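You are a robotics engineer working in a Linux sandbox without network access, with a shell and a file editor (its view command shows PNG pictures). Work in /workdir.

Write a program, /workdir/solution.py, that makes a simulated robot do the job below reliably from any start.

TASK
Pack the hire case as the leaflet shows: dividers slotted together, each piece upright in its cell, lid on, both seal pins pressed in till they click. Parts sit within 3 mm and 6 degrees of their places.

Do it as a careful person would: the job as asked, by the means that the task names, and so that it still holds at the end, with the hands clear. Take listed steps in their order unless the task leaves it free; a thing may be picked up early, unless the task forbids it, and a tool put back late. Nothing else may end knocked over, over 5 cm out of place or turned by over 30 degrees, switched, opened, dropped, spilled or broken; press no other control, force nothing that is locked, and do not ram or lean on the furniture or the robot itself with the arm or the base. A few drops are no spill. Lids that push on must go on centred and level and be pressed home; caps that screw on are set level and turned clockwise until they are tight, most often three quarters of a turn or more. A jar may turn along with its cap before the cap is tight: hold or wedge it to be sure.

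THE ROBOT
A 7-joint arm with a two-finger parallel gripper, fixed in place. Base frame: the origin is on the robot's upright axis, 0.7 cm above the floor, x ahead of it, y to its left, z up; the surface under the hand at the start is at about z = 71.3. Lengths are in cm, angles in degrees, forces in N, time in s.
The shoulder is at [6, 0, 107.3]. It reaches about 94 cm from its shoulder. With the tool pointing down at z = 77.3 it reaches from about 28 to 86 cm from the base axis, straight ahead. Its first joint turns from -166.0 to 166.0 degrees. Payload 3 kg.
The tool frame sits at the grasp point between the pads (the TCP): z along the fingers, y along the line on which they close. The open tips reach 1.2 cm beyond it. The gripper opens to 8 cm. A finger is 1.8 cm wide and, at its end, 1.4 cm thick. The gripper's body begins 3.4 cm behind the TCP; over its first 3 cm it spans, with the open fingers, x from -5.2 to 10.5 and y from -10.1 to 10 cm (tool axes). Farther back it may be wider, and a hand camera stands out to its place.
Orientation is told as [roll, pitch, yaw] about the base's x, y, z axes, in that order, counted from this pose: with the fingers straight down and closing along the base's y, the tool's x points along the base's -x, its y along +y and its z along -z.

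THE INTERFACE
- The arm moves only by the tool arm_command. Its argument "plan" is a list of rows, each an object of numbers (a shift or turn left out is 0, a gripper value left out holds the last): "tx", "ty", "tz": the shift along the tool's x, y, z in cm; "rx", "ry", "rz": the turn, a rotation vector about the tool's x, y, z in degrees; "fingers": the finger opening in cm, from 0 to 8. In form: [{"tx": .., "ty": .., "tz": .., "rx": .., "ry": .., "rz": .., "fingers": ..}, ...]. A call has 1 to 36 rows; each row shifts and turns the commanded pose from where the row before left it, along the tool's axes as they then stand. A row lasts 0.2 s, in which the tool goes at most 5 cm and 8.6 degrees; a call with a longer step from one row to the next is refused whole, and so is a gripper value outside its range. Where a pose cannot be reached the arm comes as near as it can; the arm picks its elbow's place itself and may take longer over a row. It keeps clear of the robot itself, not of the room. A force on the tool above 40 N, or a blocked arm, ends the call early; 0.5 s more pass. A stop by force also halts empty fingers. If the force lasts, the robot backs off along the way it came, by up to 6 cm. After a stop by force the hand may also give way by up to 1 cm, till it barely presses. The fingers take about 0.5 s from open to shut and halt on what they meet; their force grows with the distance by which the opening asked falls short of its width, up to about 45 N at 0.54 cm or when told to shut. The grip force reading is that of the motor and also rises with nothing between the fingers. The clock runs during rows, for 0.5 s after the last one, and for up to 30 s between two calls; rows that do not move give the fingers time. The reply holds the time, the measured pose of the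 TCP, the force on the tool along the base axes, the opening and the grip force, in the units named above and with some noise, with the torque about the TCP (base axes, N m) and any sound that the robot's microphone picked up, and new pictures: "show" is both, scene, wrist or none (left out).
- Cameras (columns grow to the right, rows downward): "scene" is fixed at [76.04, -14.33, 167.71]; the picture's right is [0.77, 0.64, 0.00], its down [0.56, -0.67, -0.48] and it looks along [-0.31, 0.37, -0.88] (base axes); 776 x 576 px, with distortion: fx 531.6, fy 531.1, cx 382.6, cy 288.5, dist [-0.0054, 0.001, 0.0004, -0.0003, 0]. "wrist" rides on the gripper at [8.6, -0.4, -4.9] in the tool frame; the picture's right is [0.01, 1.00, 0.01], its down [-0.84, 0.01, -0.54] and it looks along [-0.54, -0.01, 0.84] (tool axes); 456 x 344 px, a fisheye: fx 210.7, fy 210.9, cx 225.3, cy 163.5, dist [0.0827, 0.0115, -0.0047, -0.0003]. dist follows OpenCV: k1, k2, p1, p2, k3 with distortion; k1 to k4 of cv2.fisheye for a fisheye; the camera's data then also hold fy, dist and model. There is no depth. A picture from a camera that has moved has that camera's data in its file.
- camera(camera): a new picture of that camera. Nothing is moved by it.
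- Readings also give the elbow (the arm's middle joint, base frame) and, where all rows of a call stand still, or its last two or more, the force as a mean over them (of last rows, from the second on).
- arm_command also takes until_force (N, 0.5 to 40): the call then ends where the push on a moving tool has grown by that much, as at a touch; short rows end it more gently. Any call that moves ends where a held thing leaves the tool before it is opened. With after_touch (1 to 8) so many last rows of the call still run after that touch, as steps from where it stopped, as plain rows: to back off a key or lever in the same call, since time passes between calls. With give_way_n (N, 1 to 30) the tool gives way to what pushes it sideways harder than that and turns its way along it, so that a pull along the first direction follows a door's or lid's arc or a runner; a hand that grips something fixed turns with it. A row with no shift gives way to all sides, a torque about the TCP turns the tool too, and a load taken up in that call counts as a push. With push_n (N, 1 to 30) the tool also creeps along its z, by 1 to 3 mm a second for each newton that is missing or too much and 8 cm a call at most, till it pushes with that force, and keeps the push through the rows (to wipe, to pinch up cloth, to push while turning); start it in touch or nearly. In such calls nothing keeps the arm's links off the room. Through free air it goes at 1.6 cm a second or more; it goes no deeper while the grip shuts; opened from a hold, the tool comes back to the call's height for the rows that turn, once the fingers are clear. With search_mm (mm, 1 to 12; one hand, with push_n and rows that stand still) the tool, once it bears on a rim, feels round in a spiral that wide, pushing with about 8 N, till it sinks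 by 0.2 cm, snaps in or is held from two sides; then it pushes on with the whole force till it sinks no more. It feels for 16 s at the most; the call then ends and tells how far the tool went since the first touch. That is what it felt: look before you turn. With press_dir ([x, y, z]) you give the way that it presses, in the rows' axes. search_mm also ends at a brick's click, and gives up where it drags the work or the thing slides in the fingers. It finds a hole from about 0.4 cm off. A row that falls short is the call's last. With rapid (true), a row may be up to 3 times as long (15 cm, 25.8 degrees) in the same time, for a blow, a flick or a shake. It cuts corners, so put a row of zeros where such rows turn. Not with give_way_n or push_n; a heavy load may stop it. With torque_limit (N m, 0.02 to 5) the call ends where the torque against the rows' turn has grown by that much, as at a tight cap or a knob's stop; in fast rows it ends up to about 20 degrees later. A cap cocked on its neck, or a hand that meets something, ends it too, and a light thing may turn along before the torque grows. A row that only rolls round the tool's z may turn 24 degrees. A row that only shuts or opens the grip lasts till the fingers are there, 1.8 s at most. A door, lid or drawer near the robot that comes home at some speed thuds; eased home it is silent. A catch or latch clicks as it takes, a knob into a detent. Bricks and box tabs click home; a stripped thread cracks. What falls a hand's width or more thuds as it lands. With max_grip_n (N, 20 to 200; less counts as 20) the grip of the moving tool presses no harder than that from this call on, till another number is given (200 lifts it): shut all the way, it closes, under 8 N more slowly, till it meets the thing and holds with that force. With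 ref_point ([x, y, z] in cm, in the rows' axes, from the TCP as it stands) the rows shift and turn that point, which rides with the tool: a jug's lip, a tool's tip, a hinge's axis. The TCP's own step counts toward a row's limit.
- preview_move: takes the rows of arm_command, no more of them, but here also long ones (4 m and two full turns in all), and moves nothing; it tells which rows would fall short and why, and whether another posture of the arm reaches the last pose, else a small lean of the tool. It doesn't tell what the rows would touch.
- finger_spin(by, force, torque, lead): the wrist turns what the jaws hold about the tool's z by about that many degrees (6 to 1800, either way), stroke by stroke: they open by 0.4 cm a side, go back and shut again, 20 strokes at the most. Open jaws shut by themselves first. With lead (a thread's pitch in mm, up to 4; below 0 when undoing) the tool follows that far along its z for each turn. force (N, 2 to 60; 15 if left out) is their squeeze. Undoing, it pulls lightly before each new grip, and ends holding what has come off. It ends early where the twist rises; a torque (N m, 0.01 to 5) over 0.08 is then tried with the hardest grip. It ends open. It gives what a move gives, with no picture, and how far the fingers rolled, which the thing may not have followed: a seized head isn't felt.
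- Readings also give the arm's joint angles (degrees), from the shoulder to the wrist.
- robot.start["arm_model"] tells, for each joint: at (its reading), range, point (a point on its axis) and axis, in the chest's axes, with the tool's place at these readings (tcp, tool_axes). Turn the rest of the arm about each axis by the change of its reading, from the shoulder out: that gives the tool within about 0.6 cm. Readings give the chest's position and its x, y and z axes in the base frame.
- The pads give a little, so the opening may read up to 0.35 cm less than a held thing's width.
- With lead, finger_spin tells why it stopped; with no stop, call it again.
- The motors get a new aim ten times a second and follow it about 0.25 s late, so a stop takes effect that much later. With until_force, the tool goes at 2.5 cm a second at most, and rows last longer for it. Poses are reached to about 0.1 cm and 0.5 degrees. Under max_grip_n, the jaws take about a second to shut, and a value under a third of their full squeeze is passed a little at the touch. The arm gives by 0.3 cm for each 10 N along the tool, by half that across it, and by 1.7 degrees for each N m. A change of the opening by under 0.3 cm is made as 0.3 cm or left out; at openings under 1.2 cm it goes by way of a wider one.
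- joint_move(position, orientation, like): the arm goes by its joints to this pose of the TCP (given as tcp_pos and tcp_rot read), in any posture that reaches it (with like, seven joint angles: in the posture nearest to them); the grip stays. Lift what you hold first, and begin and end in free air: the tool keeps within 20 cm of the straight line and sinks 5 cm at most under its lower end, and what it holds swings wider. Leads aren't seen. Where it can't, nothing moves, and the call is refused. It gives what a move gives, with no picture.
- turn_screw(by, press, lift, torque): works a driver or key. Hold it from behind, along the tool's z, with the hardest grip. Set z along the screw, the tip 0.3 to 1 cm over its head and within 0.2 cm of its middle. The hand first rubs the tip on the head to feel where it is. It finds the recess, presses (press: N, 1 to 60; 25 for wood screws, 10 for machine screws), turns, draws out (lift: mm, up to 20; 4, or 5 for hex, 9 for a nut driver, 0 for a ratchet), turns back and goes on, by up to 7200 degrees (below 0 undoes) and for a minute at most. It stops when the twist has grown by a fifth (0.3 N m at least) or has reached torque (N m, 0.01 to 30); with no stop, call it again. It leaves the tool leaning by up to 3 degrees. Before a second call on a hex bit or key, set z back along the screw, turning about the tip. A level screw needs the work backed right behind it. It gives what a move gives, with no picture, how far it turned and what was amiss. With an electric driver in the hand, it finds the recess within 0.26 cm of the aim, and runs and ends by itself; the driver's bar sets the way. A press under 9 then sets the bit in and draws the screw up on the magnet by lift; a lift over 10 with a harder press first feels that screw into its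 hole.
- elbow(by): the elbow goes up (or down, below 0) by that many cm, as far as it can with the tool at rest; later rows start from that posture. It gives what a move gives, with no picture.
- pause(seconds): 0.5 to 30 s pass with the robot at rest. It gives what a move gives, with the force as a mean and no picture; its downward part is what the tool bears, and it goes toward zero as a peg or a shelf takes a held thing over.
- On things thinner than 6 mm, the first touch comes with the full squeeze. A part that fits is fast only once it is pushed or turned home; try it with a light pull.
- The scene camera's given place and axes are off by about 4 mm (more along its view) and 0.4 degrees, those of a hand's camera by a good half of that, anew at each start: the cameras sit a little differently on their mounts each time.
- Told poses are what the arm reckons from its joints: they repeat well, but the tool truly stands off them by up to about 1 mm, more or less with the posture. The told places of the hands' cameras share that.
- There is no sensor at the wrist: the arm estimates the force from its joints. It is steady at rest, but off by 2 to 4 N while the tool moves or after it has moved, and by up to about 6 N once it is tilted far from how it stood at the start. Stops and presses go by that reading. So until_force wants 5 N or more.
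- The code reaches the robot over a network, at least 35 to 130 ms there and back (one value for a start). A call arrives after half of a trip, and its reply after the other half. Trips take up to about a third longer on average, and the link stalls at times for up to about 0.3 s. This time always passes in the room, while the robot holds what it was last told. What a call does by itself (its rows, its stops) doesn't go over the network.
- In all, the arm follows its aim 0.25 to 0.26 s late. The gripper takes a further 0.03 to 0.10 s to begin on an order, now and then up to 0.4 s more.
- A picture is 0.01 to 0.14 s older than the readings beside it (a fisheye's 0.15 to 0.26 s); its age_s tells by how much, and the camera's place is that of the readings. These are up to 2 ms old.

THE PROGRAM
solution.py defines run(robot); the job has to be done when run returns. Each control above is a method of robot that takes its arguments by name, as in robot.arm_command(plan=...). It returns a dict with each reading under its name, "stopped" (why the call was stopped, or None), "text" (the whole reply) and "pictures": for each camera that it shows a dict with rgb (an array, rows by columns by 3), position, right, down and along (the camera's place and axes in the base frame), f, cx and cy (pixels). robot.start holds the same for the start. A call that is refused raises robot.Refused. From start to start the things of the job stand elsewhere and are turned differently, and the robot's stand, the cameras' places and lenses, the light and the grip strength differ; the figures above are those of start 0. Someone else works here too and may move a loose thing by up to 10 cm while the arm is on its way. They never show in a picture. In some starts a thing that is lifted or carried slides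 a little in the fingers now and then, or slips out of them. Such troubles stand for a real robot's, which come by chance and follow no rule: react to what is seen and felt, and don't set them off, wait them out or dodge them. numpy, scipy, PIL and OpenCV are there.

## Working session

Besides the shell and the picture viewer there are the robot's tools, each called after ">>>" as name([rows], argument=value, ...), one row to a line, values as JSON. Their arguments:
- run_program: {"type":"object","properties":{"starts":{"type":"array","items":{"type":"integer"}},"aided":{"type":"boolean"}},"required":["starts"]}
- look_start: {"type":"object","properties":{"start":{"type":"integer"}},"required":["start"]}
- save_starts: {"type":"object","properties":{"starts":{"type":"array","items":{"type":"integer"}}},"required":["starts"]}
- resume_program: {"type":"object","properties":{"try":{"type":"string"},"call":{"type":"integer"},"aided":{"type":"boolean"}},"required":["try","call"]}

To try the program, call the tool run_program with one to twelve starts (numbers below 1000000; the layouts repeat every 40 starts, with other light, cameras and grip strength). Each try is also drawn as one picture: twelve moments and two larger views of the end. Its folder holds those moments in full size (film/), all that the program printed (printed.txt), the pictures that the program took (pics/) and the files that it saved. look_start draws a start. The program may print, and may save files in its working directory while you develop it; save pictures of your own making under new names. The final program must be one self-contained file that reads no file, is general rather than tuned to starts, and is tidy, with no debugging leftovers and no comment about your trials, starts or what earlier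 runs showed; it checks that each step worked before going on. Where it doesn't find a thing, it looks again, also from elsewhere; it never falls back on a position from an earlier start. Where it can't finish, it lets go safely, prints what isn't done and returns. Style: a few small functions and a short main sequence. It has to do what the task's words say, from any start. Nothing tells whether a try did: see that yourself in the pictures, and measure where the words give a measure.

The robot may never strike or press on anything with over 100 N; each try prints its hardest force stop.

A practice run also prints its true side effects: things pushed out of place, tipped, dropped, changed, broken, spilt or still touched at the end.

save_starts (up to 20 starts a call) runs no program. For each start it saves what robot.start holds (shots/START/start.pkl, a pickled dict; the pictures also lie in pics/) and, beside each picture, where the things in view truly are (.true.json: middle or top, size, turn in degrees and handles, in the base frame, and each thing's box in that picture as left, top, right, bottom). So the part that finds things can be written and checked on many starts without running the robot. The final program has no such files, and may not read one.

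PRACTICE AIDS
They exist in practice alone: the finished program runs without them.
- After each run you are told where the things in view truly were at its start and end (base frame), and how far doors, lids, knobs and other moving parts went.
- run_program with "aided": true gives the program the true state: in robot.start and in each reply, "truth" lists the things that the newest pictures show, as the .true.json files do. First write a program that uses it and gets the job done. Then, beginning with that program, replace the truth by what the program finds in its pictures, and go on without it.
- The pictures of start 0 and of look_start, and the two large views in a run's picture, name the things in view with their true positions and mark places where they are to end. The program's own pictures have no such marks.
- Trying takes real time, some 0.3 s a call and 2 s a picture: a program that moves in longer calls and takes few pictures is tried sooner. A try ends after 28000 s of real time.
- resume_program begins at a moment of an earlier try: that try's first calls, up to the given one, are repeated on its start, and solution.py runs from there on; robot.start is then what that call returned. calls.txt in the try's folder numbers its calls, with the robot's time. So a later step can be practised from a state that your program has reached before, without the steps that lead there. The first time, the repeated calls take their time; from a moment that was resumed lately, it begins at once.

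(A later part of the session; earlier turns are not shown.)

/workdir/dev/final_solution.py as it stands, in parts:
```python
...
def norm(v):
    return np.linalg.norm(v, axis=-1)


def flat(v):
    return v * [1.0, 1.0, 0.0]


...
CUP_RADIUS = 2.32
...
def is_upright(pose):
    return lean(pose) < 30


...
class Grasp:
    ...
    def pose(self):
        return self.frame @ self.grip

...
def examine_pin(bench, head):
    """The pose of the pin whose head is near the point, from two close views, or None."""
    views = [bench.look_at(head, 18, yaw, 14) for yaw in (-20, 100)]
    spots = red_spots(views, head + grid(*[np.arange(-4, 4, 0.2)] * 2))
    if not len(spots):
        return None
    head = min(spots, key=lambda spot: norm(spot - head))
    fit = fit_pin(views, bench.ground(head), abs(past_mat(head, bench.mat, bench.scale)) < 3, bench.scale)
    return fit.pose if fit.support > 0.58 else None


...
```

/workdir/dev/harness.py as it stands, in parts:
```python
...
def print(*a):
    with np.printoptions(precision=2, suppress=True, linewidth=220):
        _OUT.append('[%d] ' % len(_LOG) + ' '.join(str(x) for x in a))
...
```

```bash
cd /workdir && cat src/h_cups.py | sed -n 1,300p
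```

```text
# ---------------------------------------------------------------- step 3: the pieces

CUP_PLACES = ([(VOTIVE, x, 0) for x in (-9, -3, 3, 9)] + [(SHOT, x, y) for y in (6, -6) for x in (-3, 3)]
              + [(POT, x, y) for y in (6, -6) for x in (-9, 9)])
PLAIN = 0.39        # the support from which there is no doubt about a cup
TABLE_SPOTS = ((-30, -15), (-8, -17), (14, -17), (36, -17), (36, 6), (16, 8), (-8, 8))
OUTER_SPOTS = ((8, 17), (30, 19), (48, 18), (48, 0), (47, -19), (24, -7))


def examine_cup(bench, hint):
    """The cup that close views make of a doubtful one, or None. A lying one is looked at from both ends as well."""
    kind, scale, middle = hint.kind, bench.scale, bench.ground(hint.pose([0, 0, 3 * on_its_side(hint.pose)]))
    views = [bench.look_at(middle + 2 * Z, 21, yaw, 25) for yaw in (-60, 45, 150)]
    cups = [fit_standing(views, kind, Pose(middle), bench.mat, scale)]
    if kind is SHOT:
        other_way = fit_glass(views, lambda steps: reverse(cups[0].pose, kind, scale).shifted(flat(steps)), scale)
        cups.append(replace(other_way, support=other_way.support - 0.04))
    spots = middle + grid(*[np.arange(-3, 3, 0.3)] * 2)
    for lain in islice(tumbled_hints(views, kind, LYING, spots, scale), 1):
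        cups.append(fit_lying(views, kind, lain.pose, scale))
    for leant in islice(tumbled_hints(views, kind, LEANING, spots, scale), kind is not SHOT):
        fit = refine(views, leant.pose, cup_model(kind, scale), (0.5, 0.5, 0.5, 8, 8), (6, 4, 3, 2))
        cups += [Cup(kind, fit.pose, fit.support - 0.05)] * bool(20 < lean(fit.pose) < 70)
    print("  examined", kind.name, bench.case.local(middle)[:2], round(lean(hint.pose)), round(hint.support, 2), [(round(lean(c.pose)), round(wrap(heading(c.pose.R[:, 2]) - bench.case.yaw)), round(float(c.support), 2)) for c in cups])  #D
    cups = [cup for cup in cups if cup.support > (0.28 if is_upright(cup.pose) else 0.38)]
    cup = max(cups, key=lambda cup: cup.support, default=None)
    if cup and on_its_side(cup.pose):
        ends = [Pose(cup.pose([0, 0, 3]), turn((heading(cup.pose.R[:, 2]) + yaw) * Z)) for yaw in (0, 180)]
        cup = fit_lying(views + [bench.look_along(end, 21, 42) for end in ends], kind, cup.pose, scale)
        print("  ends", bench.case.local(cup.pose.p), round(lean(cup.pose)), round(wrap(heading(cup.pose.R[:, 2]) - bench.case.yaw)), round(float(cup.support), 2))  #D
        return cup if cup.support > 0.42 else None
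    return cup


def is_over_case(bench, cup):
    x, y, z = bench.case.local(cup.pose([0, 0, 3]))
    return outside(x, y, bench.scale * RIM) < 1 or z > RIM[2]


def is_on_table(bench, cup):
    """Neither in the case nor one of the leaflet's drawings."""
    along, _, before = bench.leaflet.local(cup.pose([0, 0, 3]))
    return not is_over_case(bench, cup) and (before > 1 or abs(along) > LEAFLET_SIZE[0] / 2)


def collect_cups(bench, views):
    """Lists the loose cups, with doubtful and lying ones while some are missing. Returns the kinds that fall short."""
    scale, short = bench.scale, []
    spots = bench.case(grid(np.arange(-40, 56, 0.4), np.arange(-27, 28, 0.4), -0.2))
    upright, bench.cups = find_cups(views, spots, bench.mat, scale), []
    for kind in KINDS:
        missing = 4 - sum(packed is kind for packed, _, _ in bench.packed)
        lain = islice(tumbled_hints(views, kind, LYING, spots, scale), 12)
        hints = chain([cup for cup in upright if cup.kind is kind], lain)
        others = [cup for cup in upright if cup.kind is not kind and cup.support > PLAIN]
        while missing and (cup := next(hints, None)):
            if is_on_table(bench, cup) and all(apart(cup.pose, other.pose) > 3.8 for other in others + bench.cups):
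                if cup.support > PLAIN and is_upright(cup.pose) or (cup := examine_cup(bench, cup)):
                    bench.cups.append(cup)
                    missing -= cup.support > PLAIN
        short += [kind] * bool(missing)
    print("cups", [(c.kind.name[:2], *bench.case.local(c.pose.p)[:2].round(1).tolist(), round(lean(c.pose)), round(float(c.support), 2)) for c in bench.cups])  #D
    return short


def cup_in_cell(bench, kind, x, y):
    """Looks into a cell. Returns the cup of this kind that stands there, or None."""
    view = bench.look_at(bench.at(x, y, kind.height).p, 17, polar(bench.arm.aim)[3], 0)
    bench.track_case([view])
    cell = bench.at(x, y, FLOOR)
    guesses = [cell @ Pose(step) for step in chain([0 * X], ring(0.45, 0, 6)[1:], ring(0.9, 0, 8)[1:])]
    fit = best_fit([view], guesses, mouth_model(kind, bench.scale), (0.3, 0.3), (4, 3, 2))
    rim = edge_pixels(view, fit.pose(bench.scale * edges_along(ring(CUP_RADIUS, kind.height - 0.06), 0.2)))
    print("  seen", cell.local(fit.pose.p)[:2], round(fit.support, 2), round(alignment(view, *rim).mean(), 2))  #D
    return Cup(kind, fit.pose) if fit.support + alignment(view, *rim).mean() > 1.1 else None


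def case_views(bench):
    return [bench.look_at(bench.case([0, 0, 5]), 25, yaw, 18) for yaw in (-60, 45, 150)]


def glass_on_top(bench, views):
    """The clear glass that has come to stand on the case or on a packed piece, or None."""
    def news(poses):
        now, then = (cup_scores(pictures, SHOT, poses, bench.scale) for pictures in (views, bench.without_glass))
        return now - then.clip(0) / 2

    spots = [grid(np.arange(-16, 16, 0.3), np.arange(-10, 10, 0.3), z) for z in PERCHES]
    spots = bench.case(bench.scale * np.reshape(spots, (-1, 3)))
    scores = news(Pose(spots))
    cup = fit_glass(views, lambda steps: Pose(spots[scores.argmax()] + flat(steps)), bench.scale)
    print("  on top", bench.case.local(cup.pose.p), round(scores.max(), 2), round(cup.support, 2))  #D
    return cup if scores.max() > 0.33 else None


def perched_cup(bench, kind):
    """Looks round the case. Returns the cup of this kind that leans in a cell or sits on top of it, or None."""
    views, likeness, least = case_views(bench), kind, 0.8
    if kind is SHOT:
        if cup := glass_on_top(bench, views):
            return cup
        views, likeness, least = list(map(with_blue_glass, views, bench.without_glass)), POT, 0.6
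    spots = bench.case(grid(np.arange(-16, 16, 0.4), np.arange(-9, 9, 0.4)))
    for hint in tumbled_hints(views, likeness, PERCHED, spots, bench.scale):
        if all(norm(hint.pose([0, 0, 3]) - bench.at(x, y, FLOOR + 3).p) > 4 for _, x, y in bench.packed):
            doubt = (0.5, 0.5, 0.5) if is_upright(hint.pose) else (0.5, 0.5, 0.5, 8, 8)
            fit = refine(views, hint.pose, cup_model(likeness, bench.scale), doubt, (6, 4, 3, 2))
            print("  perched", bench.case.local(fit.pose([0, 0, 3])), round(lean(fit.pose)), round(hint.support, 2), round(fit.support, 2))  #D
            return Cup(kind, fit.pose) if hint.support + fit.support > least else None
    return None


def search_case(bench, kind):
    """A cup of this kind that has fallen into or onto the case, or None."""
    cups = (cup_in_cell(bench, kind, *place[1:]) for place in CUP_PLACES if place not in bench.packed)
    return next(filter(None, cups), None) or perched_cup(bench, kind)


def survey_cups(bench):
    """Looks over the mat and, while cups are missing, round it and in the case."""
    views = []
    for spots in (TABLE_SPOTS, OUTER_SPOTS):
        views += [bench.look_at(bench.at(x, y).p, 27) for x, y in spots]
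        if not (short := collect_cups(bench, views)):
            return
    bench.cups += [cup for kind in short if (cup := search_case(bench, kind))]


def survey_table(bench):
    survey_cups(bench)
    survey_pins(bench, 2)


def side_grip(x, z, yaw, pitch):
    """The tool's pose in the frame of a round thing on its side; at yaw 0 the pitch leans the hand towards +z."""
    return Pose(np.array([x, 0, z]), lying(X, 0).R.T @ hand(yaw, pitch))


def standing_grasps(cup, scale):
    """Grasps of the part that stands out of the case. A leaning hand reaches farther, most when it stays short."""
    lowest = scale * (RIM[2] - FLOOR) + 0.25
    for pitch, short in [(pitch, 0) for pitch in (0, 15, -15, 28, -28, 40)] + [(44, 0.4), (48, 0.8), (54, 1.3)]:
        height = lowest + TIP * np.cos(np.radians(pitch)) + FINGER_WIDTH / 2 * np.sin(np.radians(abs(pitch)))
        height = max(height, scale * cup.kind.height + TIP - PAD_DEPTH)
        cost = abs(pitch) / 12 + 3 * short + DETOUR * (short > 1)
        for yaw, slack in product(range(0, 360, 15), (2.6, 1.0)):
            grip = Pose((height - short / 2) * Z + short * towards(yaw), hand(yaw, pitch))
            yield Grasp(cup.pose, grip, 2 * scale * CUP_RADIUS, slack, cost, cup)


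def lying_grasps(cup, scale, in_the_open):
    """Grasps of a lying cup. A hand that leans far over its mouth can stand it up; any other can only move it."""
    righting = [(0, 52, 6), (180, -30, 6.5), (180, -20, 7.5)] * int(in_the_open)
    moving = [(yaw, pitch, DETOUR + abs(pitch) / 20) for yaw, pitch in product((0, 180), (0, 20, -15, 40, 55))]
    for (yaw, pitch, cost), slack in product(righting + moving, (2.6, 1.0)):
        grip = side_grip(0.2, scale * cup.kind.height - 1.8, yaw, pitch)
        yield Grasp(cup.pose, grip, 2 * scale * (CUP_RADIUS - 0.1), slack, cost, cup)


def end_grasps(cup, scale):
    """Grasps of a lying cup by its foot and its rim, which get to one that has rolled away from the robot."""
    length = scale * cup.kind.height
    for yaw, pitch, short in product((90, 270), (0, 25, 40, 50), (1.8, 2.5)):
        grip = side_grip(0, length / 2, yaw, pitch) @ Pose(-short * Z)
        yield Grasp(cup.pose, grip, length, 1.6, DETOUR + 3 * short + pitch / 20, cup)


def leaning_grasps(cup, scale):
    """Grasps of a cup that leans in the case. The fingers get over its neighbours only close to its mouth."""
    holds = (0.2, 1.8, 0), (0.6, 0.9, 1), (0.9, 0.3, 4), (1.1, -0.1, 8)
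    for (up, back, cost), (yaw, pitch), slack in product(holds, ((0, 54), (180, -45), (180, -30)), (1.8, 1.0)):
        grip = side_grip(up, scale * cup.kind.height - back, yaw, pitch)
        yield Grasp(cup.pose, grip, 2 * scale * CUP_RADIUS, slack, cost, cup)


def laying_grasps(cup, scale):
    """Grasps of a cup that is upside down, by which it can be laid on its side."""
    for yaw, slack in product(range(0, 360, 15), (2.6, 1.0)):
        frame = cup.pose.nudged([0, 0, 0, 0, 0, yaw])
        yield Grasp(frame, side_grip(0.2, 2.0, 0, -30), 2 * scale * (CUP_RADIUS - 0.1), slack, DETOUR, cup)


def cup_grasps(bench, cup):
    """Which end of a lying cup is its foot is sure only where nothing hides that end."""
    if not on_its_side(cup.pose):
        return (standing_grasps if lean(cup.pose) < 90 else laying_grasps)(cup, bench.scale)
    if is_over_case(bench, cup):
        return leaning_grasps(cup, bench.scale)
    in_the_open = norm(bench.obstacles(but=cup) - cup.pose([0, 0, -1.5]) - 2 * Z).min() > 2
    return chain(lying_grasps(cup, bench.scale, in_the_open), end_grasps(cup, bench.scale))


def choose_cup(bench, kind):
    """The handiest grasp of a cup of this kind or, where there is no room for any, of the nearest other cup."""
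    if not any(cup.kind is kind for cup in bench.cups):
        survey_table(bench)
    wanted = [cup for cup in bench.cups if cup.kind is kind]
    wanted = [cup for cup in wanted if is_over_case(bench, cup)] or wanted
    if not wanted:
        raise Trouble(f"no {kind.name} is to be seen")
    with suppress(NoRoom):
        return bench.choose([grasp for cup in wanted for grasp in cup_grasps(bench, cup)], 1.2)
    others = {cup: min(apart(cup.pose, one.pose) for one in wanted) for cup in bench.cups if cup not in wanted}
    return bench.choose([replace(grasp, cost=grasp.cost + distance / 2)
                         for cup, distance in others.items() if distance < 16 for grasp in cup_grasps(bench, cup)], 1.2)


def pick_cup(bench, grasp):
    """Closes on a cup after a look whether it is still there, which one view can't tell of glass over the case."""
    kind, height = grasp.thing.kind, max(13, grasp.pose.p[2] + 7 - bench.mat.p[2])
    view = bench.look_from(bench.above(grasp.pose, height), fingers=grasp.opening)
    if kind is SHOT and is_over_case(bench, grasp.thing):
        fit = grasp.thing
    elif kind is SHOT and not on_its_side(grasp.frame):
        fit = fit_glass([view], lambda steps: grasp.frame.shifted(flat(steps)), bench.scale)
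    else:
        level = (0, 0.3, 0.3) if on_its_side(grasp.frame) else (0.3, 0.3)
        fit = refine([view], grasp.frame, cup_model(kind, bench.scale), level, (5, 3, 2))
    print(kind.name, bench.case.local(grasp.frame.p), round(lean(grasp.frame)), "grasp", polar(grasp.pose)[[1, 3, 4, 5]].round(), grasp.slack, "relook", (fit.pose.p - grasp.frame.p)[:2], round(fit.support, 2))  #D
    if fit.support < 0.22 or norm(fit.pose.p - grasp.frame.p) > 0.7:
        raise Trouble(f"the {kind.name} has moved")
    bench.case_stirred |= is_over_case(bench, grasp.thing)
    bench.take(replace(grasp, frame=fit.pose))
    if bench.arm.opening < grasp.width - 0.7:
        bench.release(grasp.slack)
        raise Trouble(f"the {kind.name} is held only by its edge")
    bench.cups.remove(grasp.thing)
    bench.draw_in(kind.height if on_its_side(grasp.frame) else CUP_RADIUS)


def take_cup(bench, kind):
    """Gets a cup of this kind into the hand, first standing it up or clearing the way where that is needed."""
    for _ in range(8):
        grasp = choose_cup(bench, kind)
        pick_cup(bench, grasp)
        upright, detour = is_upright(grasp.frame), grasp.cost >= DETOUR
        if grasp.thing.kind is kind and upright and not detour:
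            return bench.lift()
        attitude = LYING[0] if detour and not upright else Pose(0 * Z)
        place = bench.put_aside(list(islice(cup_grasps(bench, replace(grasp.thing, pose=attitude)), 0, 6, 2)))
        cup = examine_cup(bench, replace(grasp.thing, pose=place))
        bench.cups = bench.cups + [cup] if cup else []
    raise Trouble(f"no {kind.name} can be made to stand ready")


def diagonal(bench, grasp, foot):
    """The grasp, moved to a cup in a cell and turned so that the fingers come between its neighbours."""
    across = heading(grasp.grip.R[:, 1]) - bench.case.yaw
    frames = [Pose(foot + 0.5 * Z, turn((yaw - across) * Z)) for yaw in (45, 135, 225, 315)]
    best = bench.choose([replace(grasp, frame=frame, slack=1.2) for frame in frames], 1.0, -0.4)
    return replace(best, frame=Pose(foot, best.frame.R))


def bring_cup(bench, kind, x, y):
    take_cup(bench, kind)
    put = diagonal(bench, bench.held, bench.at(x, y, FLOOR).p)
    bench.go(bench.above(put.pose, 13), lowest=13)
    if bench.set_down(put.frame) > 2:
        raise Trouble(f"the {kind.name} doesn't go into its cell")
    bench.release()


def cup_is_in(bench, kind, x, y):
    """Looks into a cell and centres the cup that stands there."""
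    for tolerance in (0.14, 0.16, 0.19, 0.23, 0.28):
        if not (cup := cup_in_cell(bench, kind, x, y)):
            return False
        bench.packed.add((kind, x, y))
        middle = bench.at(x, y, FLOOR).p
        if norm(cup.pose.p - middle) < tolerance:
            return True
        grasp = diagonal(bench, next(cup_grasps(bench, cup)), cup.pose.p)
        bench.go(grasp.pose.shifted(4 * Z), fingers=grasp.opening)
        bench.take(grasp)
        bench.set_down(Pose(middle, grasp.frame.R))
        bench.release()
    raise Trouble(f"the {kind.name} doesn't stay in the middle of its cell")


def centre_cups(bench):
    for place in CUP_PLACES:
        with suppress(Trouble):
            cup_is_in(bench, *place)


def pack_cups(bench):
    survey_cups(bench)
    for place in CUP_PLACES:
        if place[0] is SHOT and not bench.without_glass:
            bench.without_glass = case_views(bench)
        persist(bench, bring_cup, cup_is_in, *place)
        secure_pins(bench)
    if bench.case_stirred:
        centre_cups(bench)
```

```bash
cd /workdir && grep -n "cups" runs/080_start218/out.txt | head -3; grep -n "CUP_RADIUS *=\|CUP_RADIUS,.*=" src/*.py | head; grep -h "\] pin \[" runs/0[5-8]*/out.txt | awk '{n=NF; if ($(n-1)==180 && $n>0.58) print}' | head -40
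```

```text
2:[19] cups [('vo', 21.0, 2.5, 0, 0.79), ('vo', 4.7, -21.2, 13, 0.71), ('vo', 31.9, 13.5, 11, 0.7), ('vo', 42.2, -20.5, 0, 0.59), ('sa', 20.4, -9.5, 0, 0.88), ('sa', -12.9, -16.3, 0, 0.81), ('sa', 36.0, 5.0, 0, 0.78), ('sa', 20.3, -20.8, 17, 0.74), ('sh', 29.3, 1.8, 0, 0.6), ('sh', 31.3, -13.5, 0, 0.53), ('sh', 38.9, 13.7, 10, 0.48), ('sh', 4.4, -14.8, 0, 0.45)]
src/c_cups.py:20:CUP_RADIUS = 2.32
[40] pin [-28.41 -21.89   0.9 ] -50 180 0.69
[698] pin [ 15.61 -13.77   1.5 ] -49 180 0.87
[1154] pin [ 32.42 -13.46   1.53] -40 180 0.74
[24] pin [ -7.55 -24.25   1.01] -48 180 0.86
[333] pin [ -7.82 -24.16   1.01] -48 180 0.86
[467] pin [ -7.84 -24.21   1.01] -48 180 0.88
[512] pin [ -7.81 -24.21   1.01] -48 180 0.89
[89] pin [20.51  4.41  1.52] -2 180 0.68
```

```bash
cd /workdir && python3 - <<'E'
p='src/j_pins.py'; s=open(p).read()
old="    return fit.pose if fit.support > 0.58 else None\n"
new="""    in_a_cup = any(is_upright(cup.pose) and norm(flat(cup.pose.p - fit.pose.p)) < CUP_RADIUS for cup in bench.cups)
    return fit.pose if fit.support > 0.58 and not in_a_cup else None
"""
assert s.count(old)==1
open(p,'w').write(s.replace(old,new))
E
dev/mk.sh && python3 dev/final.py && cp dev/final_solution.py solution.py && cp solution.py dev/final_082.py && cp -r src src_v082 && python3 -c "import ast;ast.parse(open('solution.py').read())" && python3 -c "import solution; print('ok')" && diff dev/final_075.py solution.py
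```

```text
unused var differs {'zoom'}
unused var feature {'shown'}
2509 lines; over 120: 0 prints: 2
ok
1005,1006c1005,1006
<     """Whether the views show board all along a divider's face."""
<     quarters = divider.pose(face_points(divider.length, scale, 144)).reshape(4, -1, 3)
---
>     """Whether the views show board all along a divider's face; its foot, which may be off the plumb, is left out."""
>     quarters = divider.pose(face_points(divider.length, scale, 144) * [1, 1, 0.87] + 0.5 * Z).reshape(4, -1, 3)
1008c1008
<     return np.all(np.sum(seen > 0.3, 1) > 0.76 * np.maximum(np.sum(np.abs(seen) > 0.3, 1), 36))
---
>     return np.all(np.sum(seen > 0.3, 1) > 0.72 * np.maximum(np.sum(np.abs(seen) > 0.3, 1), 36))
1737,1738c1737,1738
< def rest_on_lid(bench, place):
<     """Gives the divider in the hand a place on the lid, with either end of the lid as the x axis."""
---
> def rest_on_lid(bench, place, beside=0.0):
>     """Gives the divider in the hand a place on the lid, either way round; best where it can be reached beside that."""
1740c1740,1742
<     bench.held = bench.choose([replace(bench.held, frame=frame, slack=1.4) for frame in frames], 0.1, -1)
---
>     costs = [DETOUR * (strain(frame @ Pose(beside * Y) @ bench.held.grip) == np.inf) for frame in frames]
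>     rests = [replace(bench.held, frame=frame, slack=1.4, cost=cost) for frame, cost in zip(frames, costs)]
>     bench.held = bench.choose(rests, 0.1, -1)
1786c1788
<         rest_on_lid(bench, Pose(scale * (HANDLE[2] + WALL) * Z))
---
>         rest_on_lid(bench, Pose(scale * (HANDLE[2] + WALL) * Z), -np.sign(up[1]) * DIVIDER_HEIGHT)
2267a2270
> LANE, LANE_SIZE = np.array([0, -8.8, 0]), (8.8, 3.8)        # on the mat, between the case and the tubes
2316c2319,2320
<     return fit.pose if fit.support > 0.58 else None
---
>     in_a_cup = any(is_upright(cup.pose) and norm(flat(cup.pose.p - fit.pose.p)) < CUP_RADIUS for cup in bench.cups)
>     return fit.pose if fit.support > 0.58 and not in_a_cup else None
2354a2359,2368
> def is_exposed(bench, pin):
>     """Whether a jolt may roll a pin off the mat's edge, or the packed case would shut it off."""
>     return abs(past_mat(pin([0, 0, 0.5]), bench.mat, bench.scale)) < 0.7 or bench.case.local(pin.p)[1] > RIM[1]
> 
> 
> def is_in_lane(bench, pin):
>     x, y, _ = bench.mat.local(pin.p) / bench.scale - LANE
>     return outside(x, y, LANE_SIZE) < 0
> 
> 
2356c2370
<     """Moves the pins that a jolt may roll off the mat's edge, and those that the packed case would shut off."""
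---
>     """Lays badly placed pins in the open; one in the lane only where the fingers pass the tubes freely."""
2358,2364c2372,2385
<     for pin in list(bench.pins):
<         if abs(past_mat(pin([0, 0, 0.5]), bench.mat, bench.scale)) < 0.7 or bench.case.local(pin.p)[1] > RIM[1]:
<             if not bench.lid:
<                 survey_store(bench)
<             with suppress(Trouble):
<                 pick_pin(bench, bench.choose(moving_grasps(pin, bench.scale), 0.6, -0.5))
<                 bench.pins.append(bench.put_aside([slant_grasp(level, bench.scale), replace(bench.held, frame=level)]))
---
>     for _ in range(4):
>         exposed = [pin for pin in bench.pins if is_exposed(bench, pin)]
>         pins = exposed or [pin for pin in bench.pins if is_in_lane(bench, pin)]
>         if pins and not bench.lid:
>             survey_store(bench)
>         grasps = [grasp for pin in pins for grasp in moving_grasps(pin, bench.scale)]
>         try:
>             grasp = bench.choose(grasps, 0.6, -0.5 if exposed else 0.2)
>         except NoRoom:
>             return
>         try:
>             pick_pin(bench, grasp)
>             bench.pins.append(bench.put_aside([slant_grasp(level, bench.scale), replace(bench.held, frame=level)]))
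>         except Trouble:
2365a2387
>             survey_pins(bench, 2)
```

>>> run_program(starts=[286,274,258,264,256,276,247,248,249,251,253,254], aided=false)

```text
start 286: the program ran to its end; ended at 1542 s after 580 calls; force stops 0; side effects: none; picture: runs/082_start286/film.png
truly, at the start (base frame, cm): long divider middle [7.5, 49.3, 74.0], turned 138.0 degrees; long divider middle [9.3, 51.3, 74.0], turned 138.0 degrees; short divider middle [0.7, 43.0, 74.0], turned 137.0 degrees; short divider middle [3.9, 45.3, 74.0], turned 138.0 degrees; short divider middle [5.7, 47.3, 74.0], turned 138.0 degrees; shot glass middle [41.4, 4.0, 74.8], turned -110.0 degrees; shot glass middle [55.4, 5.9, 75.1], turned -141.0 degrees; shot glass middle [70.3, 21.8, 75.1], turned 105.0 degrees; shot glass middle [58.5, 30.4, 75.1], turned 174.0 degrees; votive glass middle [59.6, -3.6, 74.7], turned 58.0 degrees; votive glass middle [29.3, 19.8, 75.0], turned 11.0 degrees; votive glass middle [68.7, 10.3, 75.0], turned -4.0 degrees; votive glass middle [36.9, 13.7, 75.0], turned 72.0 degrees; sauce pot middle [70.1, 28.9, 74.6], turned -170.0 degrees; sauce pot middle [48.2, -1.7, 74.7], turned 64.0 degrees; sauce pot middle [54.9, 21.9, 74.9], turned -122.0 degrees
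truly, at the end (base frame, cm): long divider middle [41.1, 39.6, 74.4], turned 138.0 degrees; long divider middle [37.0, 35.0, 74.4], turned 138.0 degrees; short divider middle [39.0, 37.3, 74.4], turned 49.0 degrees; short divider middle [34.4, 41.3, 74.4], turned 49.0 degrees; short divider middle [43.7, 33.2, 74.4], turned 49.0 degrees; shot glass middle [37.1, 30.7, 75.5], turned -63.0 degrees; shot glass middle [32.6, 34.7, 75.5], turned -93.0 degrees; shot glass middle [45.4, 39.9, 75.5], turned 138.0 degrees; shot glass middle [40.7, 43.9, 75.5], turned -167.0 degrees; votive glass middle [45.9, 31.3, 75.4], turned 132.0 degrees; votive glass middle [41.4, 35.3, 75.4], turned 15.0 degrees; votive glass middle [36.7, 39.3, 75.4], turned 59.0 degrees; votive glass middle [32.0, 43.4, 75.4], turned 91.0 degrees; sauce pot middle [50.1, 35.7, 75.3], turned -153.0 degrees; sauce pot middle [42.0, 26.4, 75.3], turned 115.0 degrees; sauce pot middle [28.0, 38.8, 75.3], turned -104.0 degrees
The case is packed and sealed.

start 274: the program ran to its end; ended at 1673 s after 653 calls; force stops 0; side effects: none; picture: runs/082_start274/film.png
truly, at the start (base frame, cm): long divider middle [20.8, 56.4, 74.8], turned 141.0 degrees; long divider middle [22.4, 58.4, 74.8], turned 141.0 degrees; short divider middle [15.5, 48.9, 74.8], turned 141.0 degrees; short divider middle [17.5, 50.9, 74.8], turned 142.0 degrees; short divider middle [20.0, 52.5, 74.8], turned 141.0 degrees; shot glass middle [63.2, 25.0, 75.8], turned -69.0 degrees; shot glass middle [51.5, 26.1, 75.8], turned -159.0 degrees; shot glass middle [68.0, 30.5, 75.8], turned -160.0 degrees; shot glass middle [78.5, 42.9, 75.6], turned 73.0 degrees; votive glass middle [74.8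, 6.7, 75.4], turned 26.0 degrees; votive glass middle [63.1, 11.4, 75.7], turned 179.0 degrees; votive glass middle [44.0, 27.8, 75.7], turned -2.0 degrees; votive glass middle [56.0, 17.9, 75.7], turned -136.0 degrees; sauce pot middle [81.2, 18.8, 75.7], turned 34.0 degrees; sauce pot middle [73.3, 19.8, 75.7], turned 37.0 degrees; sauce pot middle [87.4, 23.3, 75.4], turned 137.0 degrees
truly, at the end (base frame, cm): long divider middle [54.0, 48.5, 75.2], turned 141.0 degrees; long divider middle [50.1, 43.8, 75.2], turned 141.0 degrees; short divider middle [52.0, 46.2, 75.2], turned 51.0 degrees; short divider middle [47.4, 50.0, 75.2], turned 51.0 degrees; short divider middle [56.7, 42.4, 75.2], turned 51.0 degrees; shot glass middle [45.9, 43.4, 76.2], turned -49.0 degrees; shot glass middle [53.6, 52.7, 76.2], turned -138.0 degrees; shot glass middle [58.3, 48.9, 76.2], turned -143.0 degrees; shot glass middle [50.7, 39.4, 76.2], turned -30.0 degrees; votive glass middle [59.2, 40.4, 76.1], turned 152.0 degrees; votive glass middle [45.2, 51.8, 76.1], turned -146.0 degrees; votive glass middle [54.3, 44.2, 76.1], turned -26.0 degrees; votive glass middle [49.8, 48.0, 76.1], turned -101.0 degrees; sauce pot middle [48.9, 56.5, 76.0], turned 83.0 degrees; sauce pot middle [63.0, 45.0, 76.0], turned 73.0 degrees; sauce pot middle [41.3, 47.3, 76.0], turned -150.0 degrees
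The case is packed and sealed.

start 258: the program ran to its end; ended at 1703 s after 679 calls; force stops 0; side effects: none; picture: runs/082_start258/film.png
truly, at the start (base frame, cm): long divider middle [42.3, 25.4, 74.1], turned 91.0 degrees; long divider middle [44.8, 25.5, 74.1], turned 91.0 degrees; short divider middle [34.6, 25.2, 74.1], turned -89.0 degrees; short divider middle [37.2, 25.3, 74.1], turned -95.0 degrees; short divider middle [39.6, 24.4, 74.1], turned 84.0 degrees; shot glass middle [41.9, -35.7, 75.2], turned 18.0 degrees; shot glass middle [57.1, -33.2, 75.2], turned 144.0 degrees; shot glass middle [69.7, -42.6, 74.9], turned 164.0 degrees; shot glass middle [39.9, -8.7, 75.2], turned 125.0 degrees; votive glass middle [57.5, -24.9, 75.1], turned 108.0 degrees; votive glass middle [32.8, -9.3, 74.9], turned 177.0 degrees; votive glass middle [35.1, -46.6, 74.5], turned -160.0 degrees; votive glass middle [69.4, -35.3, 74.8], turned 32.0 degrees; sauce pot middle [33.4, -24.9, 74.8], turned 46.0 degrees; sauce pot middle [45.5, -24.6, 75.0], turned 47.0 degrees; sauce pot middle [37.9, 8.5, 75.0], turned 84.0 degrees
truly, at the end (base frame, cm): long divider middle [51.6, -4.1, 74.5], turned 91.0 degrees; long divider middle [57.5, -4.0, 74.5], turned 91.0 degrees; short divider middle [54.6, -4.0, 74.5], turned -179.0 degrees; short divider middle [54.4, 1.8, 74.5], turned -178.0 degrees; short divider middle [54.7, -9.9, 74.5], turned 1.0 degrees; shot glass middle [60.3, -1.1, 75.5], turned 68.0 degrees; shot glass middle [48.6, -1.3, 75.5], turned -156.0 degrees; shot glass middle [48.7, -7.2, 75.5], turned -163.0 degrees; shot glass middle [60.5, -7.0, 75.5], turned 142.0 degrees; votive glass middle [54.4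, -1.2, 75.5], turned 124.0 degrees; votive glass middle [54.7, -12.9, 75.5], turned -120.0 degrees; votive glass middle [54.2, 4.7, 75.5], turned -99.0 degrees; votive glass middle [54.7, -7.1, 75.5], turned 31.0 degrees; sauce pot middle [48.8, -13.2, 75.4], turned 91.0 degrees; sauce pot middle [60.7, -12.6, 75.4], turned 76.0 degrees; sauce pot middle [60.2, 4.9, 75.4], turned 69.0 degrees
The case is packed and sealed.

start 264: the program ran to its end; ended at 1609 s after 587 calls; force stops 0; side effects: none; picture: runs/082_start264/film.png
truly, at the start (base frame, cm): long divider middle [39.1, 39.5, 74.4], turned 98.0 degrees; long divider middle [40.7, 40.7, 74.4], turned 97.0 degrees; short divider middle [29.9, 37.4, 74.4], turned 90.0 degrees; short divider middle [32.7, 39.7, 74.4], turned -83.0 degrees; short divider middle [35.4, 40.0, 74.4], turned 97.0 degrees; shot glass middle [37.4, -10.6, 75.5], turned 29.0 degrees; shot glass middle [41.1, -1.6, 75.5], turned -42.0 degrees; shot glass middle [65.8, 14.2, 75.5], turned -51.0 degrees; shot glass middle [66.6, -28.6, 75.5], turned 175.0 degrees; votive glass middle [37.6, -22.1, 75.4], turned -69.0 degrees; votive glass middle [68.9, -12.6, 75.4], turned 42.0 degrees; votive glass middle [34.9, -2.9, 75.4], turned 76.0 degrees; votive glass middle [57.8, -20.2, 75.4], turned 50.0 degrees; sauce pot middle [47.9, -13.1, 75.3], turned -58.0 degrees; sauce pot middle [55.9, -32.1, 75.0], turned 32.0 degrees; sauce pot middle [42.1, -29.4, 75.3], turned 62.0 degrees
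truly, at the end (base frame, cm): long divider middle [50.6, 10.4, 74.8], turned 96.0 degrees; long divider middle [56.7, 11.1, 74.8], turned 96.0 degrees; short divider middle [53.6, 10.7, 74.8], turned 7.0 degrees; short divider middle [54.4, 4.7, 74.8], turned -173.0 degrees; short divider middle [53.0, 16.9, 74.8], turned 7.0 degrees; shot glass middle [60.2, 8.4, 75.9], turned 34.0 degrees; shot glass middle [59.3, 14.4, 75.9], turned 55.0 degrees; shot glass middle [47.9, 7.0, 75.9], turned -15.0 degrees; shot glass middle [47.2, 13.0, 75.9], turned -149.0 degrees; votive glass middle [54.0, 7.7, 75.8], turned -78.0 degrees; votive glass middle [52.5, 20.0, 75.8], turned 64.0 degrees; votive glass middle [54.6, 1.5, 75.8], turned 158.0 degrees; votive glass middle [53.3, 13.8, 75.8], turned 72.0 degrees; sauce pot middle [58.7, 20.6, 75.7], turned -37.0 degrees; sauce pot middle [48.6, 0.9, 75.7], turned 160.0 degrees; sauce pot middle [46.4, 19.3, 75.7], turned 113.0 degrees
The case is packed and sealed.

start 256: the program ran to its end; ended at 1355 s after 555 calls; force stops 0; side effects: none; picture: runs/082_start256/film.png
truly, at the start (base frame, cm): long divider middle [23.2, 48.5, 74.9], turned 131.0 degrees; long divider middle [25.3, 49.3, 74.9], turned 134.0 degrees; short divider middle [17.4, 41.9, 74.9], turned -48.0 degrees; short divider middle [19.4, 45.2, 74.9], turned 131.0 degrees; short divider middle [21.3, 46.8, 74.9], turned 131.0 degrees; shot glass middle [76.7, 1.9, 75.6], turned -175.0 degrees; shot glass middle [34.5, 18.4, 75.6], turned -178.0 degrees; shot glass middle [50.5, -0.4, 75.6], turned -40.0 degrees; shot glass middle [74.0, 18.3, 75.9], turned -83.0 degrees; votive glass middle [66.8, -2.2, 75.8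], turned 14.0 degrees; votive glass middle [52.8, 10.6, 75.8], turned 3.0 degrees; votive glass middle [65.0, 3.1, 75.8], turned 33.0 degrees; votive glass middle [65.5, 20.0, 75.8], turned -173.0 degrees; sauce pot middle [83.8, 5.6, 75.2], turned -111.0 degrees; sauce pot middle [58.3, -9.2, 75.2], turned -66.0 degrees; sauce pot middle [86.9, 13.1, 75.5], turned -48.0 degrees
truly, at the end (base frame, cm): long divider middle [48.9, 31.7, 75.2], turned 131.0 degrees; long divider middle [53.2, 35.5, 75.2], turned 131.0 degrees; short divider middle [51.1, 33.5, 75.2], turned -139.0 degrees; short divider middle [47.3, 37.9, 75.2], turned 41.0 degrees; short divider middle [54.8, 29.2, 75.2], turned 41.0 degrees; shot glass middle [44.7, 31.9, 76.3], turned -134.0 degrees; shot glass middle [48.5, 27.4, 76.3], turned -166.0 degrees; shot glass middle [57.4, 35.2, 76.3], turned 2.0 degrees; shot glass middle [53.6, 39.5, 76.3], turned -57.0 degrees; votive glass middle [53.0, 31.3, 76.2], turned 55.0 degrees; votive glass middle [45.4, 40.2, 76.2], turned 29.0 degrees; votive glass middle [49.2, 35.8, 76.2], turned 45.0 degrees; votive glass middle [56.8, 26.9, 76.2], turned 167.0 degrees; sauce pot middle [61.2, 30.8, 76.1], turned -71.0 degrees; sauce pot middle [41.0, 36.3, 76.1], turned -11.0 degrees; sauce pot middle [52.4, 23.1, 76.1], turned 82.0 degrees
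The case is packed and sealed.

start 276: the program ran to its end; ended at 1376 s after 550 calls; force stops 0; side effects: none; picture: runs/082_start276/film.png
truly, at the start (base frame, cm): long divider middle [25.5, 57.3, 74.5], turned 135.0 degrees; long divider middle [27.3, 59.1, 74.5], turned 136.0 degrees; short divider middle [17.8, 53.0, 74.5], turned 139.0 degrees; short divider middle [23.1, 51.4, 74.5], turned 133.0 degrees; short divider middle [23.6, 55.5, 74.5], turned 136.0 degrees; shot glass middle [56.8, 23.5, 75.6], turned -83.0 degrees; shot glass middle [82.1, 11.6, 75.0], turned -21.0 degrees; shot glass middle [72.1, 2.4, 75.0], turned 47.0 degrees; shot glass middle [78.1, 27.9, 75.6], turned -40.0 degrees; votive glass middle [74.4, 15.3, 75.5], turned -136.0 degrees; votive glass middle [75.7, 35.5, 75.5], turned -100.0 degrees; votive glass middle [46.7, 24.0, 75.5], turned 2.0 degrees; votive glass middle [88.0, 17.5, 74.9], turned -128.0 degrees; sauce pot middle [70.4, 10.2, 75.4], turned -140.0 degrees; sauce pot middle [70.3, 29.4, 75.4], turned 113.0 degrees; sauce pot middle [70.9, 22.3, 75.4], turned -103.0 degrees
truly, at the end (base frame, cm): long divider middle [57.5, 46.3, 74.9], turned 137.0 degrees; long divider middle [53.5, 42.0, 74.9], turned 137.0 degrees; short divider middle [51.3, 48.2, 74.9], turned 47.0 degrees; short divider middle [59.9, 40.1, 74.9], turned 47.0 degrees; short divider middle [55.5, 44.2, 74.9], turned 47.0 degrees; shot glass middle [53.7, 37.6, 75.9], turned -4.0 degrees; shot glass middle [61.9, 46.5, 75.9], turned 11.0 degrees; shot glass middle [57.4, 50.5, 75.9], turned 95.0 degrees; shot glass middle [49.4, 41.8, 75.9], turned 7.0 degrees; votive glass middle [57.8, 42.1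, 75.8], turned -104.0 degrees; votive glass middle [53.5, 46.2, 75.8], turned -83.0 degrees; votive glass middle [49.0, 50.2, 75.8], turned 24.0 degrees; votive glass middle [62.1, 38.1, 75.8], turned -66.0 degrees; sauce pot middle [58.1, 33.8, 75.7], turned -111.0 degrees; sauce pot middle [66.2, 42.4, 75.7], turned 130.0 degrees; sauce pot middle [53.0, 54.6, 75.7], turned -64.0 degrees
The case is packed and sealed.

start 247: the program ran to its end; ended at 1442 s after 568 calls; force stops 0; side effects: none; picture: runs/082_start247/film.png
truly, at the start (base frame, cm): long divider middle [21.1, 47.0, 73.7], turned 131.0 degrees; long divider middle [24.5, 47.5, 73.7], turned 138.0 degrees; short divider middle [14.5, 42.6, 73.7], turned 131.0 degrees; short divider middle [17.2, 43.6, 73.7], turned 131.0 degrees; short divider middle [17.8, 46.3, 73.7], turned 135.0 degrees; shot glass middle [58.9, -9.2, 74.8], turned 27.0 degrees; shot glass middle [39.0, 14.4, 74.8], turned -95.0 degrees; shot glass middle [63.7, 17.3, 74.8], turned -55.0 degrees; shot glass middle [73.6, 27.5, 74.5], turned -119.0 degrees; votive glass middle [69.5, 3.9, 74.7], turned -163.0 degrees; votive glass middle [82.8, 9.4, 74.7], turned -173.0 degrees; votive glass middle [50.1, 5.1, 74.7], turned -59.0 degrees; votive glass middle [76.9, 5.5, 74.7], turned -146.0 degrees; sauce pot middle [59.0, 6.6, 74.6], turned 38.0 degrees; sauce pot middle [71.3, -5.6, 74.3], turned 39.0 degrees; sauce pot middle [73.5, 16.2, 74.6], turned -69.0 degrees
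truly, at the end (base frame, cm): long divider middle [52.6, 33.7, 74.1], turned 132.0 degrees; long divider middle [48.1, 29.7, 74.1], turned 132.0 degrees; short divider middle [50.4, 31.7, 74.1], turned 42.0 degrees; short divider middle [46.4, 36.2, 74.1], turned 42.0 degrees; short divider middle [54.4, 27.2, 74.1], turned 42.0 degrees; shot glass middle [56.9, 33.4, 75.2], turned 76.0 degrees; shot glass middle [43.9, 29.8, 75.2], turned -83.0 degrees; shot glass middle [52.9, 37.8, 75.2], turned -28.0 degrees; shot glass middle [47.9, 25.3, 75.2], turned -83.0 degrees; votive glass middle [44.3, 38.4, 75.1], turned -117.0 degrees; votive glass middle [56.4, 24.9, 75.1], turned -150.0 degrees; votive glass middle [52.4, 29.4, 75.1], turned -19.0 degrees; votive glass middle [48.4, 34.0, 75.1], turned -105.0 degrees; sauce pot middle [39.8, 34.4, 75.0], turned 79.0 degrees; sauce pot middle [51.9, 20.9, 75.0], turned 144.0 degrees; sauce pot middle [48.9, 42.5, 75.0], turned -43.0 degrees
The case is packed and sealed.

start 248: the program ran to its end; ended at 1340 s after 553 calls; force stops 0; side effects: none; picture: runs/082_start248/film.png
truly, at the start (base frame, cm): long divider middle [16.3, 61.4, 75.1], turned 141.0 degrees; long divider middle [17.9, 63.3, 75.1], turned 141.0 degrees; short divider middle [11.6, 55.5, 75.1], turned 141.0 degrees; short divider middle [13.2, 57.4, 75.1], turned 141.0 degrees; short divider middle [14.7, 59.4, 75.1], turned 141.0 degrees; shot glass middle [82.0, 41.5, 75.9], turned 156.0 degrees; shot glass middle [57.2, 36.5, 76.2], turned -169.0 degrees; shot glass middle [52.5, 30.8, 76.2], turned 18.0 degrees; shot glass middle [65.8, 44.2, 76.2], turned -33.0 degrees; votive glass middle [56.5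, 19.2, 76.1], turned -96.0 degrees; votive glass middle [72.8, 17.0, 75.5], turned -58.0 degrees; votive glass middle [72.7, 34.1, 76.1], turned -106.0 degrees; votive glass middle [87.0, 35.1, 75.5], turned -166.0 degrees; sauce pot middle [65.9, 9.4, 75.4], turned -100.0 degrees; sauce pot middle [61.3, 29.3, 76.0], turned 73.0 degrees; sauce pot middle [74.9, 28.0, 76.0], turned 35.0 degrees
truly, at the end (base frame, cm): long divider middle [48.3, 54.2, 75.5], turned 142.0 degrees; long divider middle [44.7, 49.6, 75.5], turned 142.0 degrees; short divider middle [46.5, 51.9, 75.5], turned 52.0 degrees; short divider middle [42.0, 55.5, 75.5], turned 52.0 degrees; short divider middle [51.1, 48.4, 75.5], turned 52.0 degrees; shot glass middle [45.2, 45.6, 76.5], turned 59.0 degrees; shot glass middle [52.4, 54.7, 76.5], turned -148.0 degrees; shot glass middle [47.8, 58.3, 76.5], turned 39.0 degrees; shot glass middle [40.7, 49.2, 76.5], turned -11.0 degrees; votive glass middle [48.8, 50.2, 76.4], turned -60.0 degrees; votive glass middle [39.6, 57.3, 76.4], turned -21.0 degrees; votive glass middle [44.2, 53.7, 76.4], turned -84.0 degrees; votive glass middle [53.3, 46.6, 76.4], turned 112.0 degrees; sauce pot middle [56.9, 51.1, 76.4], turned -62.0 degrees; sauce pot middle [43.2, 61.9, 76.4], turned 95.0 degrees; sauce pot middle [36.1, 52.6, 76.4], turned 73.0 degrees
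The case is packed and sealed.

start 249: the program ran to its end; ended at 1549 s after 613 calls; force stops 0; side effects: none; picture: runs/082_start249/film.png
truly, at the start (base frame, cm): long divider middle [25.8, 57.1, 73.7], turned 139.0 degrees; long divider middle [27.5, 59.0, 73.7], turned 139.0 degrees; short divider middle [19.2, 51.5, 73.7], turned -29.0 degrees; short divider middle [22.4, 53.2, 73.7], turned 139.0 degrees; short divider middle [23.3, 56.7, 73.7], turned 136.0 degrees; shot glass middle [67.1, 14.7, 74.8], turned -169.0 degrees; shot glass middle [80.5, 24.1, 74.8], turned 109.0 degrees; shot glass middle [61.0, 10.8, 74.5], turned 131.0 degrees; shot glass middle [66.7, 55.4, 74.5], turned 122.0 degrees; votive glass middle [71.7, 9.2, 74.7], turned 46.0 degrees; votive glass middle [73.9, 37.7, 74.7], turned 61.0 degrees; votive glass middle [54.7, 16.4, 74.4], turned 41.0 degrees; votive glass middle [71.4, 24.3, 74.7], turned 158.0 degrees; sauce pot middle [53.5, 27.9, 74.6], turned 167.0 degrees; sauce pot middle [45.2, 35.9, 74.6], turned -49.0 degrees; sauce pot middle [85.5, 15.4, 74.0], turned -51.0 degrees
truly, at the end (base frame, cm): long divider middle [54.2, 43.5, 74.1], turned 138.0 degrees; long divider middle [58.1, 47.9, 74.1], turned 139.0 degrees; short divider middle [51.8, 49.6, 74.1], turned -131.0 degrees; short divider middle [60.6, 41.8, 74.1], turned 49.0 degrees; short divider middle [56.2, 45.7, 74.1], turned 49.0 degrees; shot glass middle [49.9, 43.1, 75.2], turned -165.0 degrees; shot glass middle [57.8, 52.1, 75.2], turned 143.0 degrees; shot glass middle [62.3, 48.2, 75.2], turned 162.0 degrees; shot glass middle [54.4, 39.3, 75.2], turned 26.0 degrees; votive glass middle [62.9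, 39.9, 75.1], turned 50.0 degrees; votive glass middle [49.5, 51.6, 75.1], turned 78.0 degrees; votive glass middle [58.4, 43.8, 75.1], turned 60.0 degrees; votive glass middle [53.9, 47.6, 75.1], turned -168.0 degrees; sauce pot middle [53.4, 56.0, 75.0], turned -175.0 degrees; sauce pot middle [66.7, 44.3, 75.0], turned -46.0 degrees; sauce pot middle [58.9, 35.3, 75.0], turned -2.0 degrees
The case is packed and sealed.

start 251: the program ran to its end; ended at 1812 s after 637 calls; force stops 0; side effects: none; picture: runs/082_start251/film.png
truly, at the start (base frame, cm): long divider middle [0.0, 69.1, 75.4], turned 130.0 degrees; long divider middle [2.4, 70.2, 75.4], turned 136.0 degrees; short divider middle [-6.9, 62.9, 75.4], turned 135.0 degrees; short divider middle [-3.1, 64.4, 75.4], turned -38.0 degrees; short divider middle [-1.3, 66.3, 75.4], turned 136.0 degrees; shot glass middle [7.3, 48.5, 76.5], turned -28.0 degrees; shot glass middle [26.4, 32.4, 76.5], turned -114.0 degrees; shot glass middle [58.6, 21.9, 76.2], turned 69.0 degrees; shot glass middle [64.7, 35.5, 76.5], turned -144.0 degrees; votive glass middle [33.8, 28.2, 76.4], turned -80.0 degrees; votive glass middle [48.2, 44.1, 76.4], turned -127.0 degrees; votive glass middle [50.2, 19.9, 76.4], turned -112.0 degrees; votive glass middle [59.7, 31.8, 76.4], turned 85.0 degrees; sauce pot middle [53.7, 47.4, 76.3], turned 31.0 degrees; sauce pot middle [41.1, 14.2, 76.1], turned 24.0 degrees; sauce pot middle [62.3, 42.6, 76.3], turned 14.0 degrees
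truly, at the end (base frame, cm): long divider middle [33.7, 57.3, 75.8], turned 137.0 degrees; long divider middle [29.4, 52.9, 75.8], turned 137.0 degrees; short divider middle [31.6, 55.1, 75.8], turned 46.0 degrees; short divider middle [27.1, 59.2, 75.8], turned -135.0 degrees; short divider middle [36.0, 51.0, 75.8], turned 45.0 degrees; shot glass middle [38.0, 57.4, 76.9], turned -70.0 degrees; shot glass middle [25.1, 52.7, 76.9], turned -108.0 degrees; shot glass middle [29.6, 48.6, 76.9], turned 86.0 degrees; shot glass middle [33.5, 61.8, 76.9], turned -127.0 degrees; votive glass middle [24.7, 61.5, 76.8], turned -67.0 degrees; votive glass middle [38.3, 48.9, 76.8], turned -111.0 degrees; votive glass middle [33.7, 53.1, 76.8], turned -95.0 degrees; votive glass middle [29.3, 57.2, 76.8], turned 102.0 degrees; sauce pot middle [28.9, 65.9, 76.7], turned 32.0 degrees; sauce pot middle [34.2, 44.2, 76.7], turned 63.0 degrees; sauce pot middle [20.6, 56.9, 76.7], turned 31.0 degrees
The case is packed and sealed.

start 253: the program ran to its end; ended at 1356 s after 548 calls; force stops 0; side effects: none; picture: runs/082_start253/film.png
truly, at the start (base frame, cm): long divider middle [12.5, 67.1, 73.5], turned 140.0 degrees; long divider middle [14.1, 69.1, 73.5], turned 140.0 degrees; short divider middle [7.5, 61.3, 73.5], turned 140.0 degrees; short divider middle [9.2, 63.2, 73.5], turned 140.0 degrees; short divider middle [10.8, 65.2, 73.5], turned 140.0 degrees; shot glass middle [60.4, 21.7, 74.6], turned -47.0 degrees; shot glass middle [32.5, 35.8, 74.3], turned 94.0 degrees; shot glass middle [45.9, 72.7, 74.3], turned -108.0 degrees; shot glass middle [54.4, 30.2, 74.6], turned 50.0 degrees; votive glass middle [68.1,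 21.2, 73.9], turned -135.0 degrees; votive glass middle [76.2, 46.8, 74.2], turned 5.0 degrees; votive glass middle [66.2, 40.4, 74.5], turned 158.0 degrees; votive glass middle [58.4, 62.0, 74.2], turned 41.0 degrees; sauce pot middle [41.6, 32.0, 74.4], turned -6.0 degrees; sauce pot middle [62.1, 14.5, 73.8], turned 134.0 degrees; sauce pot middle [65.3, 56.2, 74.1], turned 90.0 degrees
truly, at the end (base frame, cm): long divider middle [44.6, 58.5, 73.9], turned 139.0 degrees; long divider middle [40.8, 54.1, 73.9], turned 139.0 degrees; short divider middle [42.7, 56.3, 73.9], turned 49.0 degrees; short divider middle [38.3, 60.1, 73.9], turned 49.0 degrees; short divider middle [47.1, 52.5, 73.9], turned 49.0 degrees; shot glass middle [36.6, 53.8, 74.9], turned -18.0 degrees; shot glass middle [48.9, 58.7, 74.9], turned 81.0 degrees; shot glass middle [40.9, 50.0, 74.9], turned 136.0 degrees; shot glass middle [44.3, 62.5, 74.9], turned 71.0 degrees; votive glass middle [36.1, 62.1, 74.8], turned -87.0 degrees; votive glass middle [49.3, 50.5, 74.8], turned -35.0 degrees; votive glass middle [40.4, 58.1, 74.8], turned 147.0 degrees; votive glass middle [44.9, 54.4, 74.8], turned -45.0 degrees; sauce pot middle [53.2, 54.9, 74.8], turned -2.0 degrees; sauce pot middle [40.0, 66.5, 74.8], turned 168.0 degrees; sauce pot middle [45.4, 46.1, 74.8], turned -162.0 degrees
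The case is packed and sealed.

start 254: the program ran to its end; ended at 1439 s after 578 calls; force stops 0; side effects: none; picture: runs/082_start254/film.png
truly, at the start (base frame, cm): long divider middle [24.4, 43.7, 73.6], turned 130.0 degrees; long divider middle [27.1, 45.9, 73.6], turned 131.0 degrees; short divider middle [19.4, 39.3, 73.6], turned 131.0 degrees; short divider middle [22.0, 40.0, 73.6], turned 131.0 degrees; short divider middle [23.2, 42.6, 73.6], turned 131.0 degrees; shot glass middle [47.6, 14.8, 74.6], turned 76.0 degrees; shot glass middle [73.2, 18.8, 74.6], turned 20.0 degrees; shot glass middle [62.7, 12.2, 74.6], turned -101.0 degrees; shot glass middle [84.3, 14.8, 74.3], turned -23.0 degrees; votive glass middle [49.0, -0.5, 74.3], turned 110.0 degrees; votive glass middle [58.4, 0.3, 74.5], turned 148.0 degrees; votive glass middle [46.6, 7.4, 74.5], turned -2.0 degrees; votive glass middle [73.0, 27.7, 74.3], turned 129.0 degrees; sauce pot middle [59.6, -9.1, 74.5], turned -180.0 degrees; sauce pot middle [81.3, -0.1, 74.2], turned -64.0 degrees; sauce pot middle [73.1, 5.3, 74.5], turned -67.0 degrees
truly, at the end (base frame, cm): long divider middle [51.2, 27.0, 74.0], turned 130.0 degrees; long divider middle [55.6, 30.8, 74.0], turned 130.0 degrees; short divider middle [53.4, 29.0, 74.0], turned 41.0 degrees; short divider middle [49.5, 33.4, 74.0], turned 41.0 degrees; short divider middle [57.2, 24.5, 74.0], turned 41.0 degrees; shot glass middle [46.9, 27.3, 75.0], turned 102.0 degrees; shot glass middle [55.9, 35.0, 75.0], turned 46.0 degrees; shot glass middle [59.7, 30.5, 75.0], turned -75.0 degrees; shot glass middle [50.8, 22.9, 75.0], turned 18.0 degrees; votive glass middle [51.4, 31.2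, 74.9], turned 152.0 degrees; votive glass middle [47.7, 35.7, 74.9], turned -167.0 degrees; votive glass middle [55.4, 26.7, 74.9], turned 21.0 degrees; votive glass middle [59.1, 22.3, 74.9], turned 140.0 degrees; sauce pot middle [63.6, 26.0, 74.8], turned -124.0 degrees; sauce pot middle [43.2, 31.8, 74.8], turned 38.0 degrees; sauce pot middle [52.1, 39.5, 74.8], turned -27.0 degrees
The case is packed and sealed.
```

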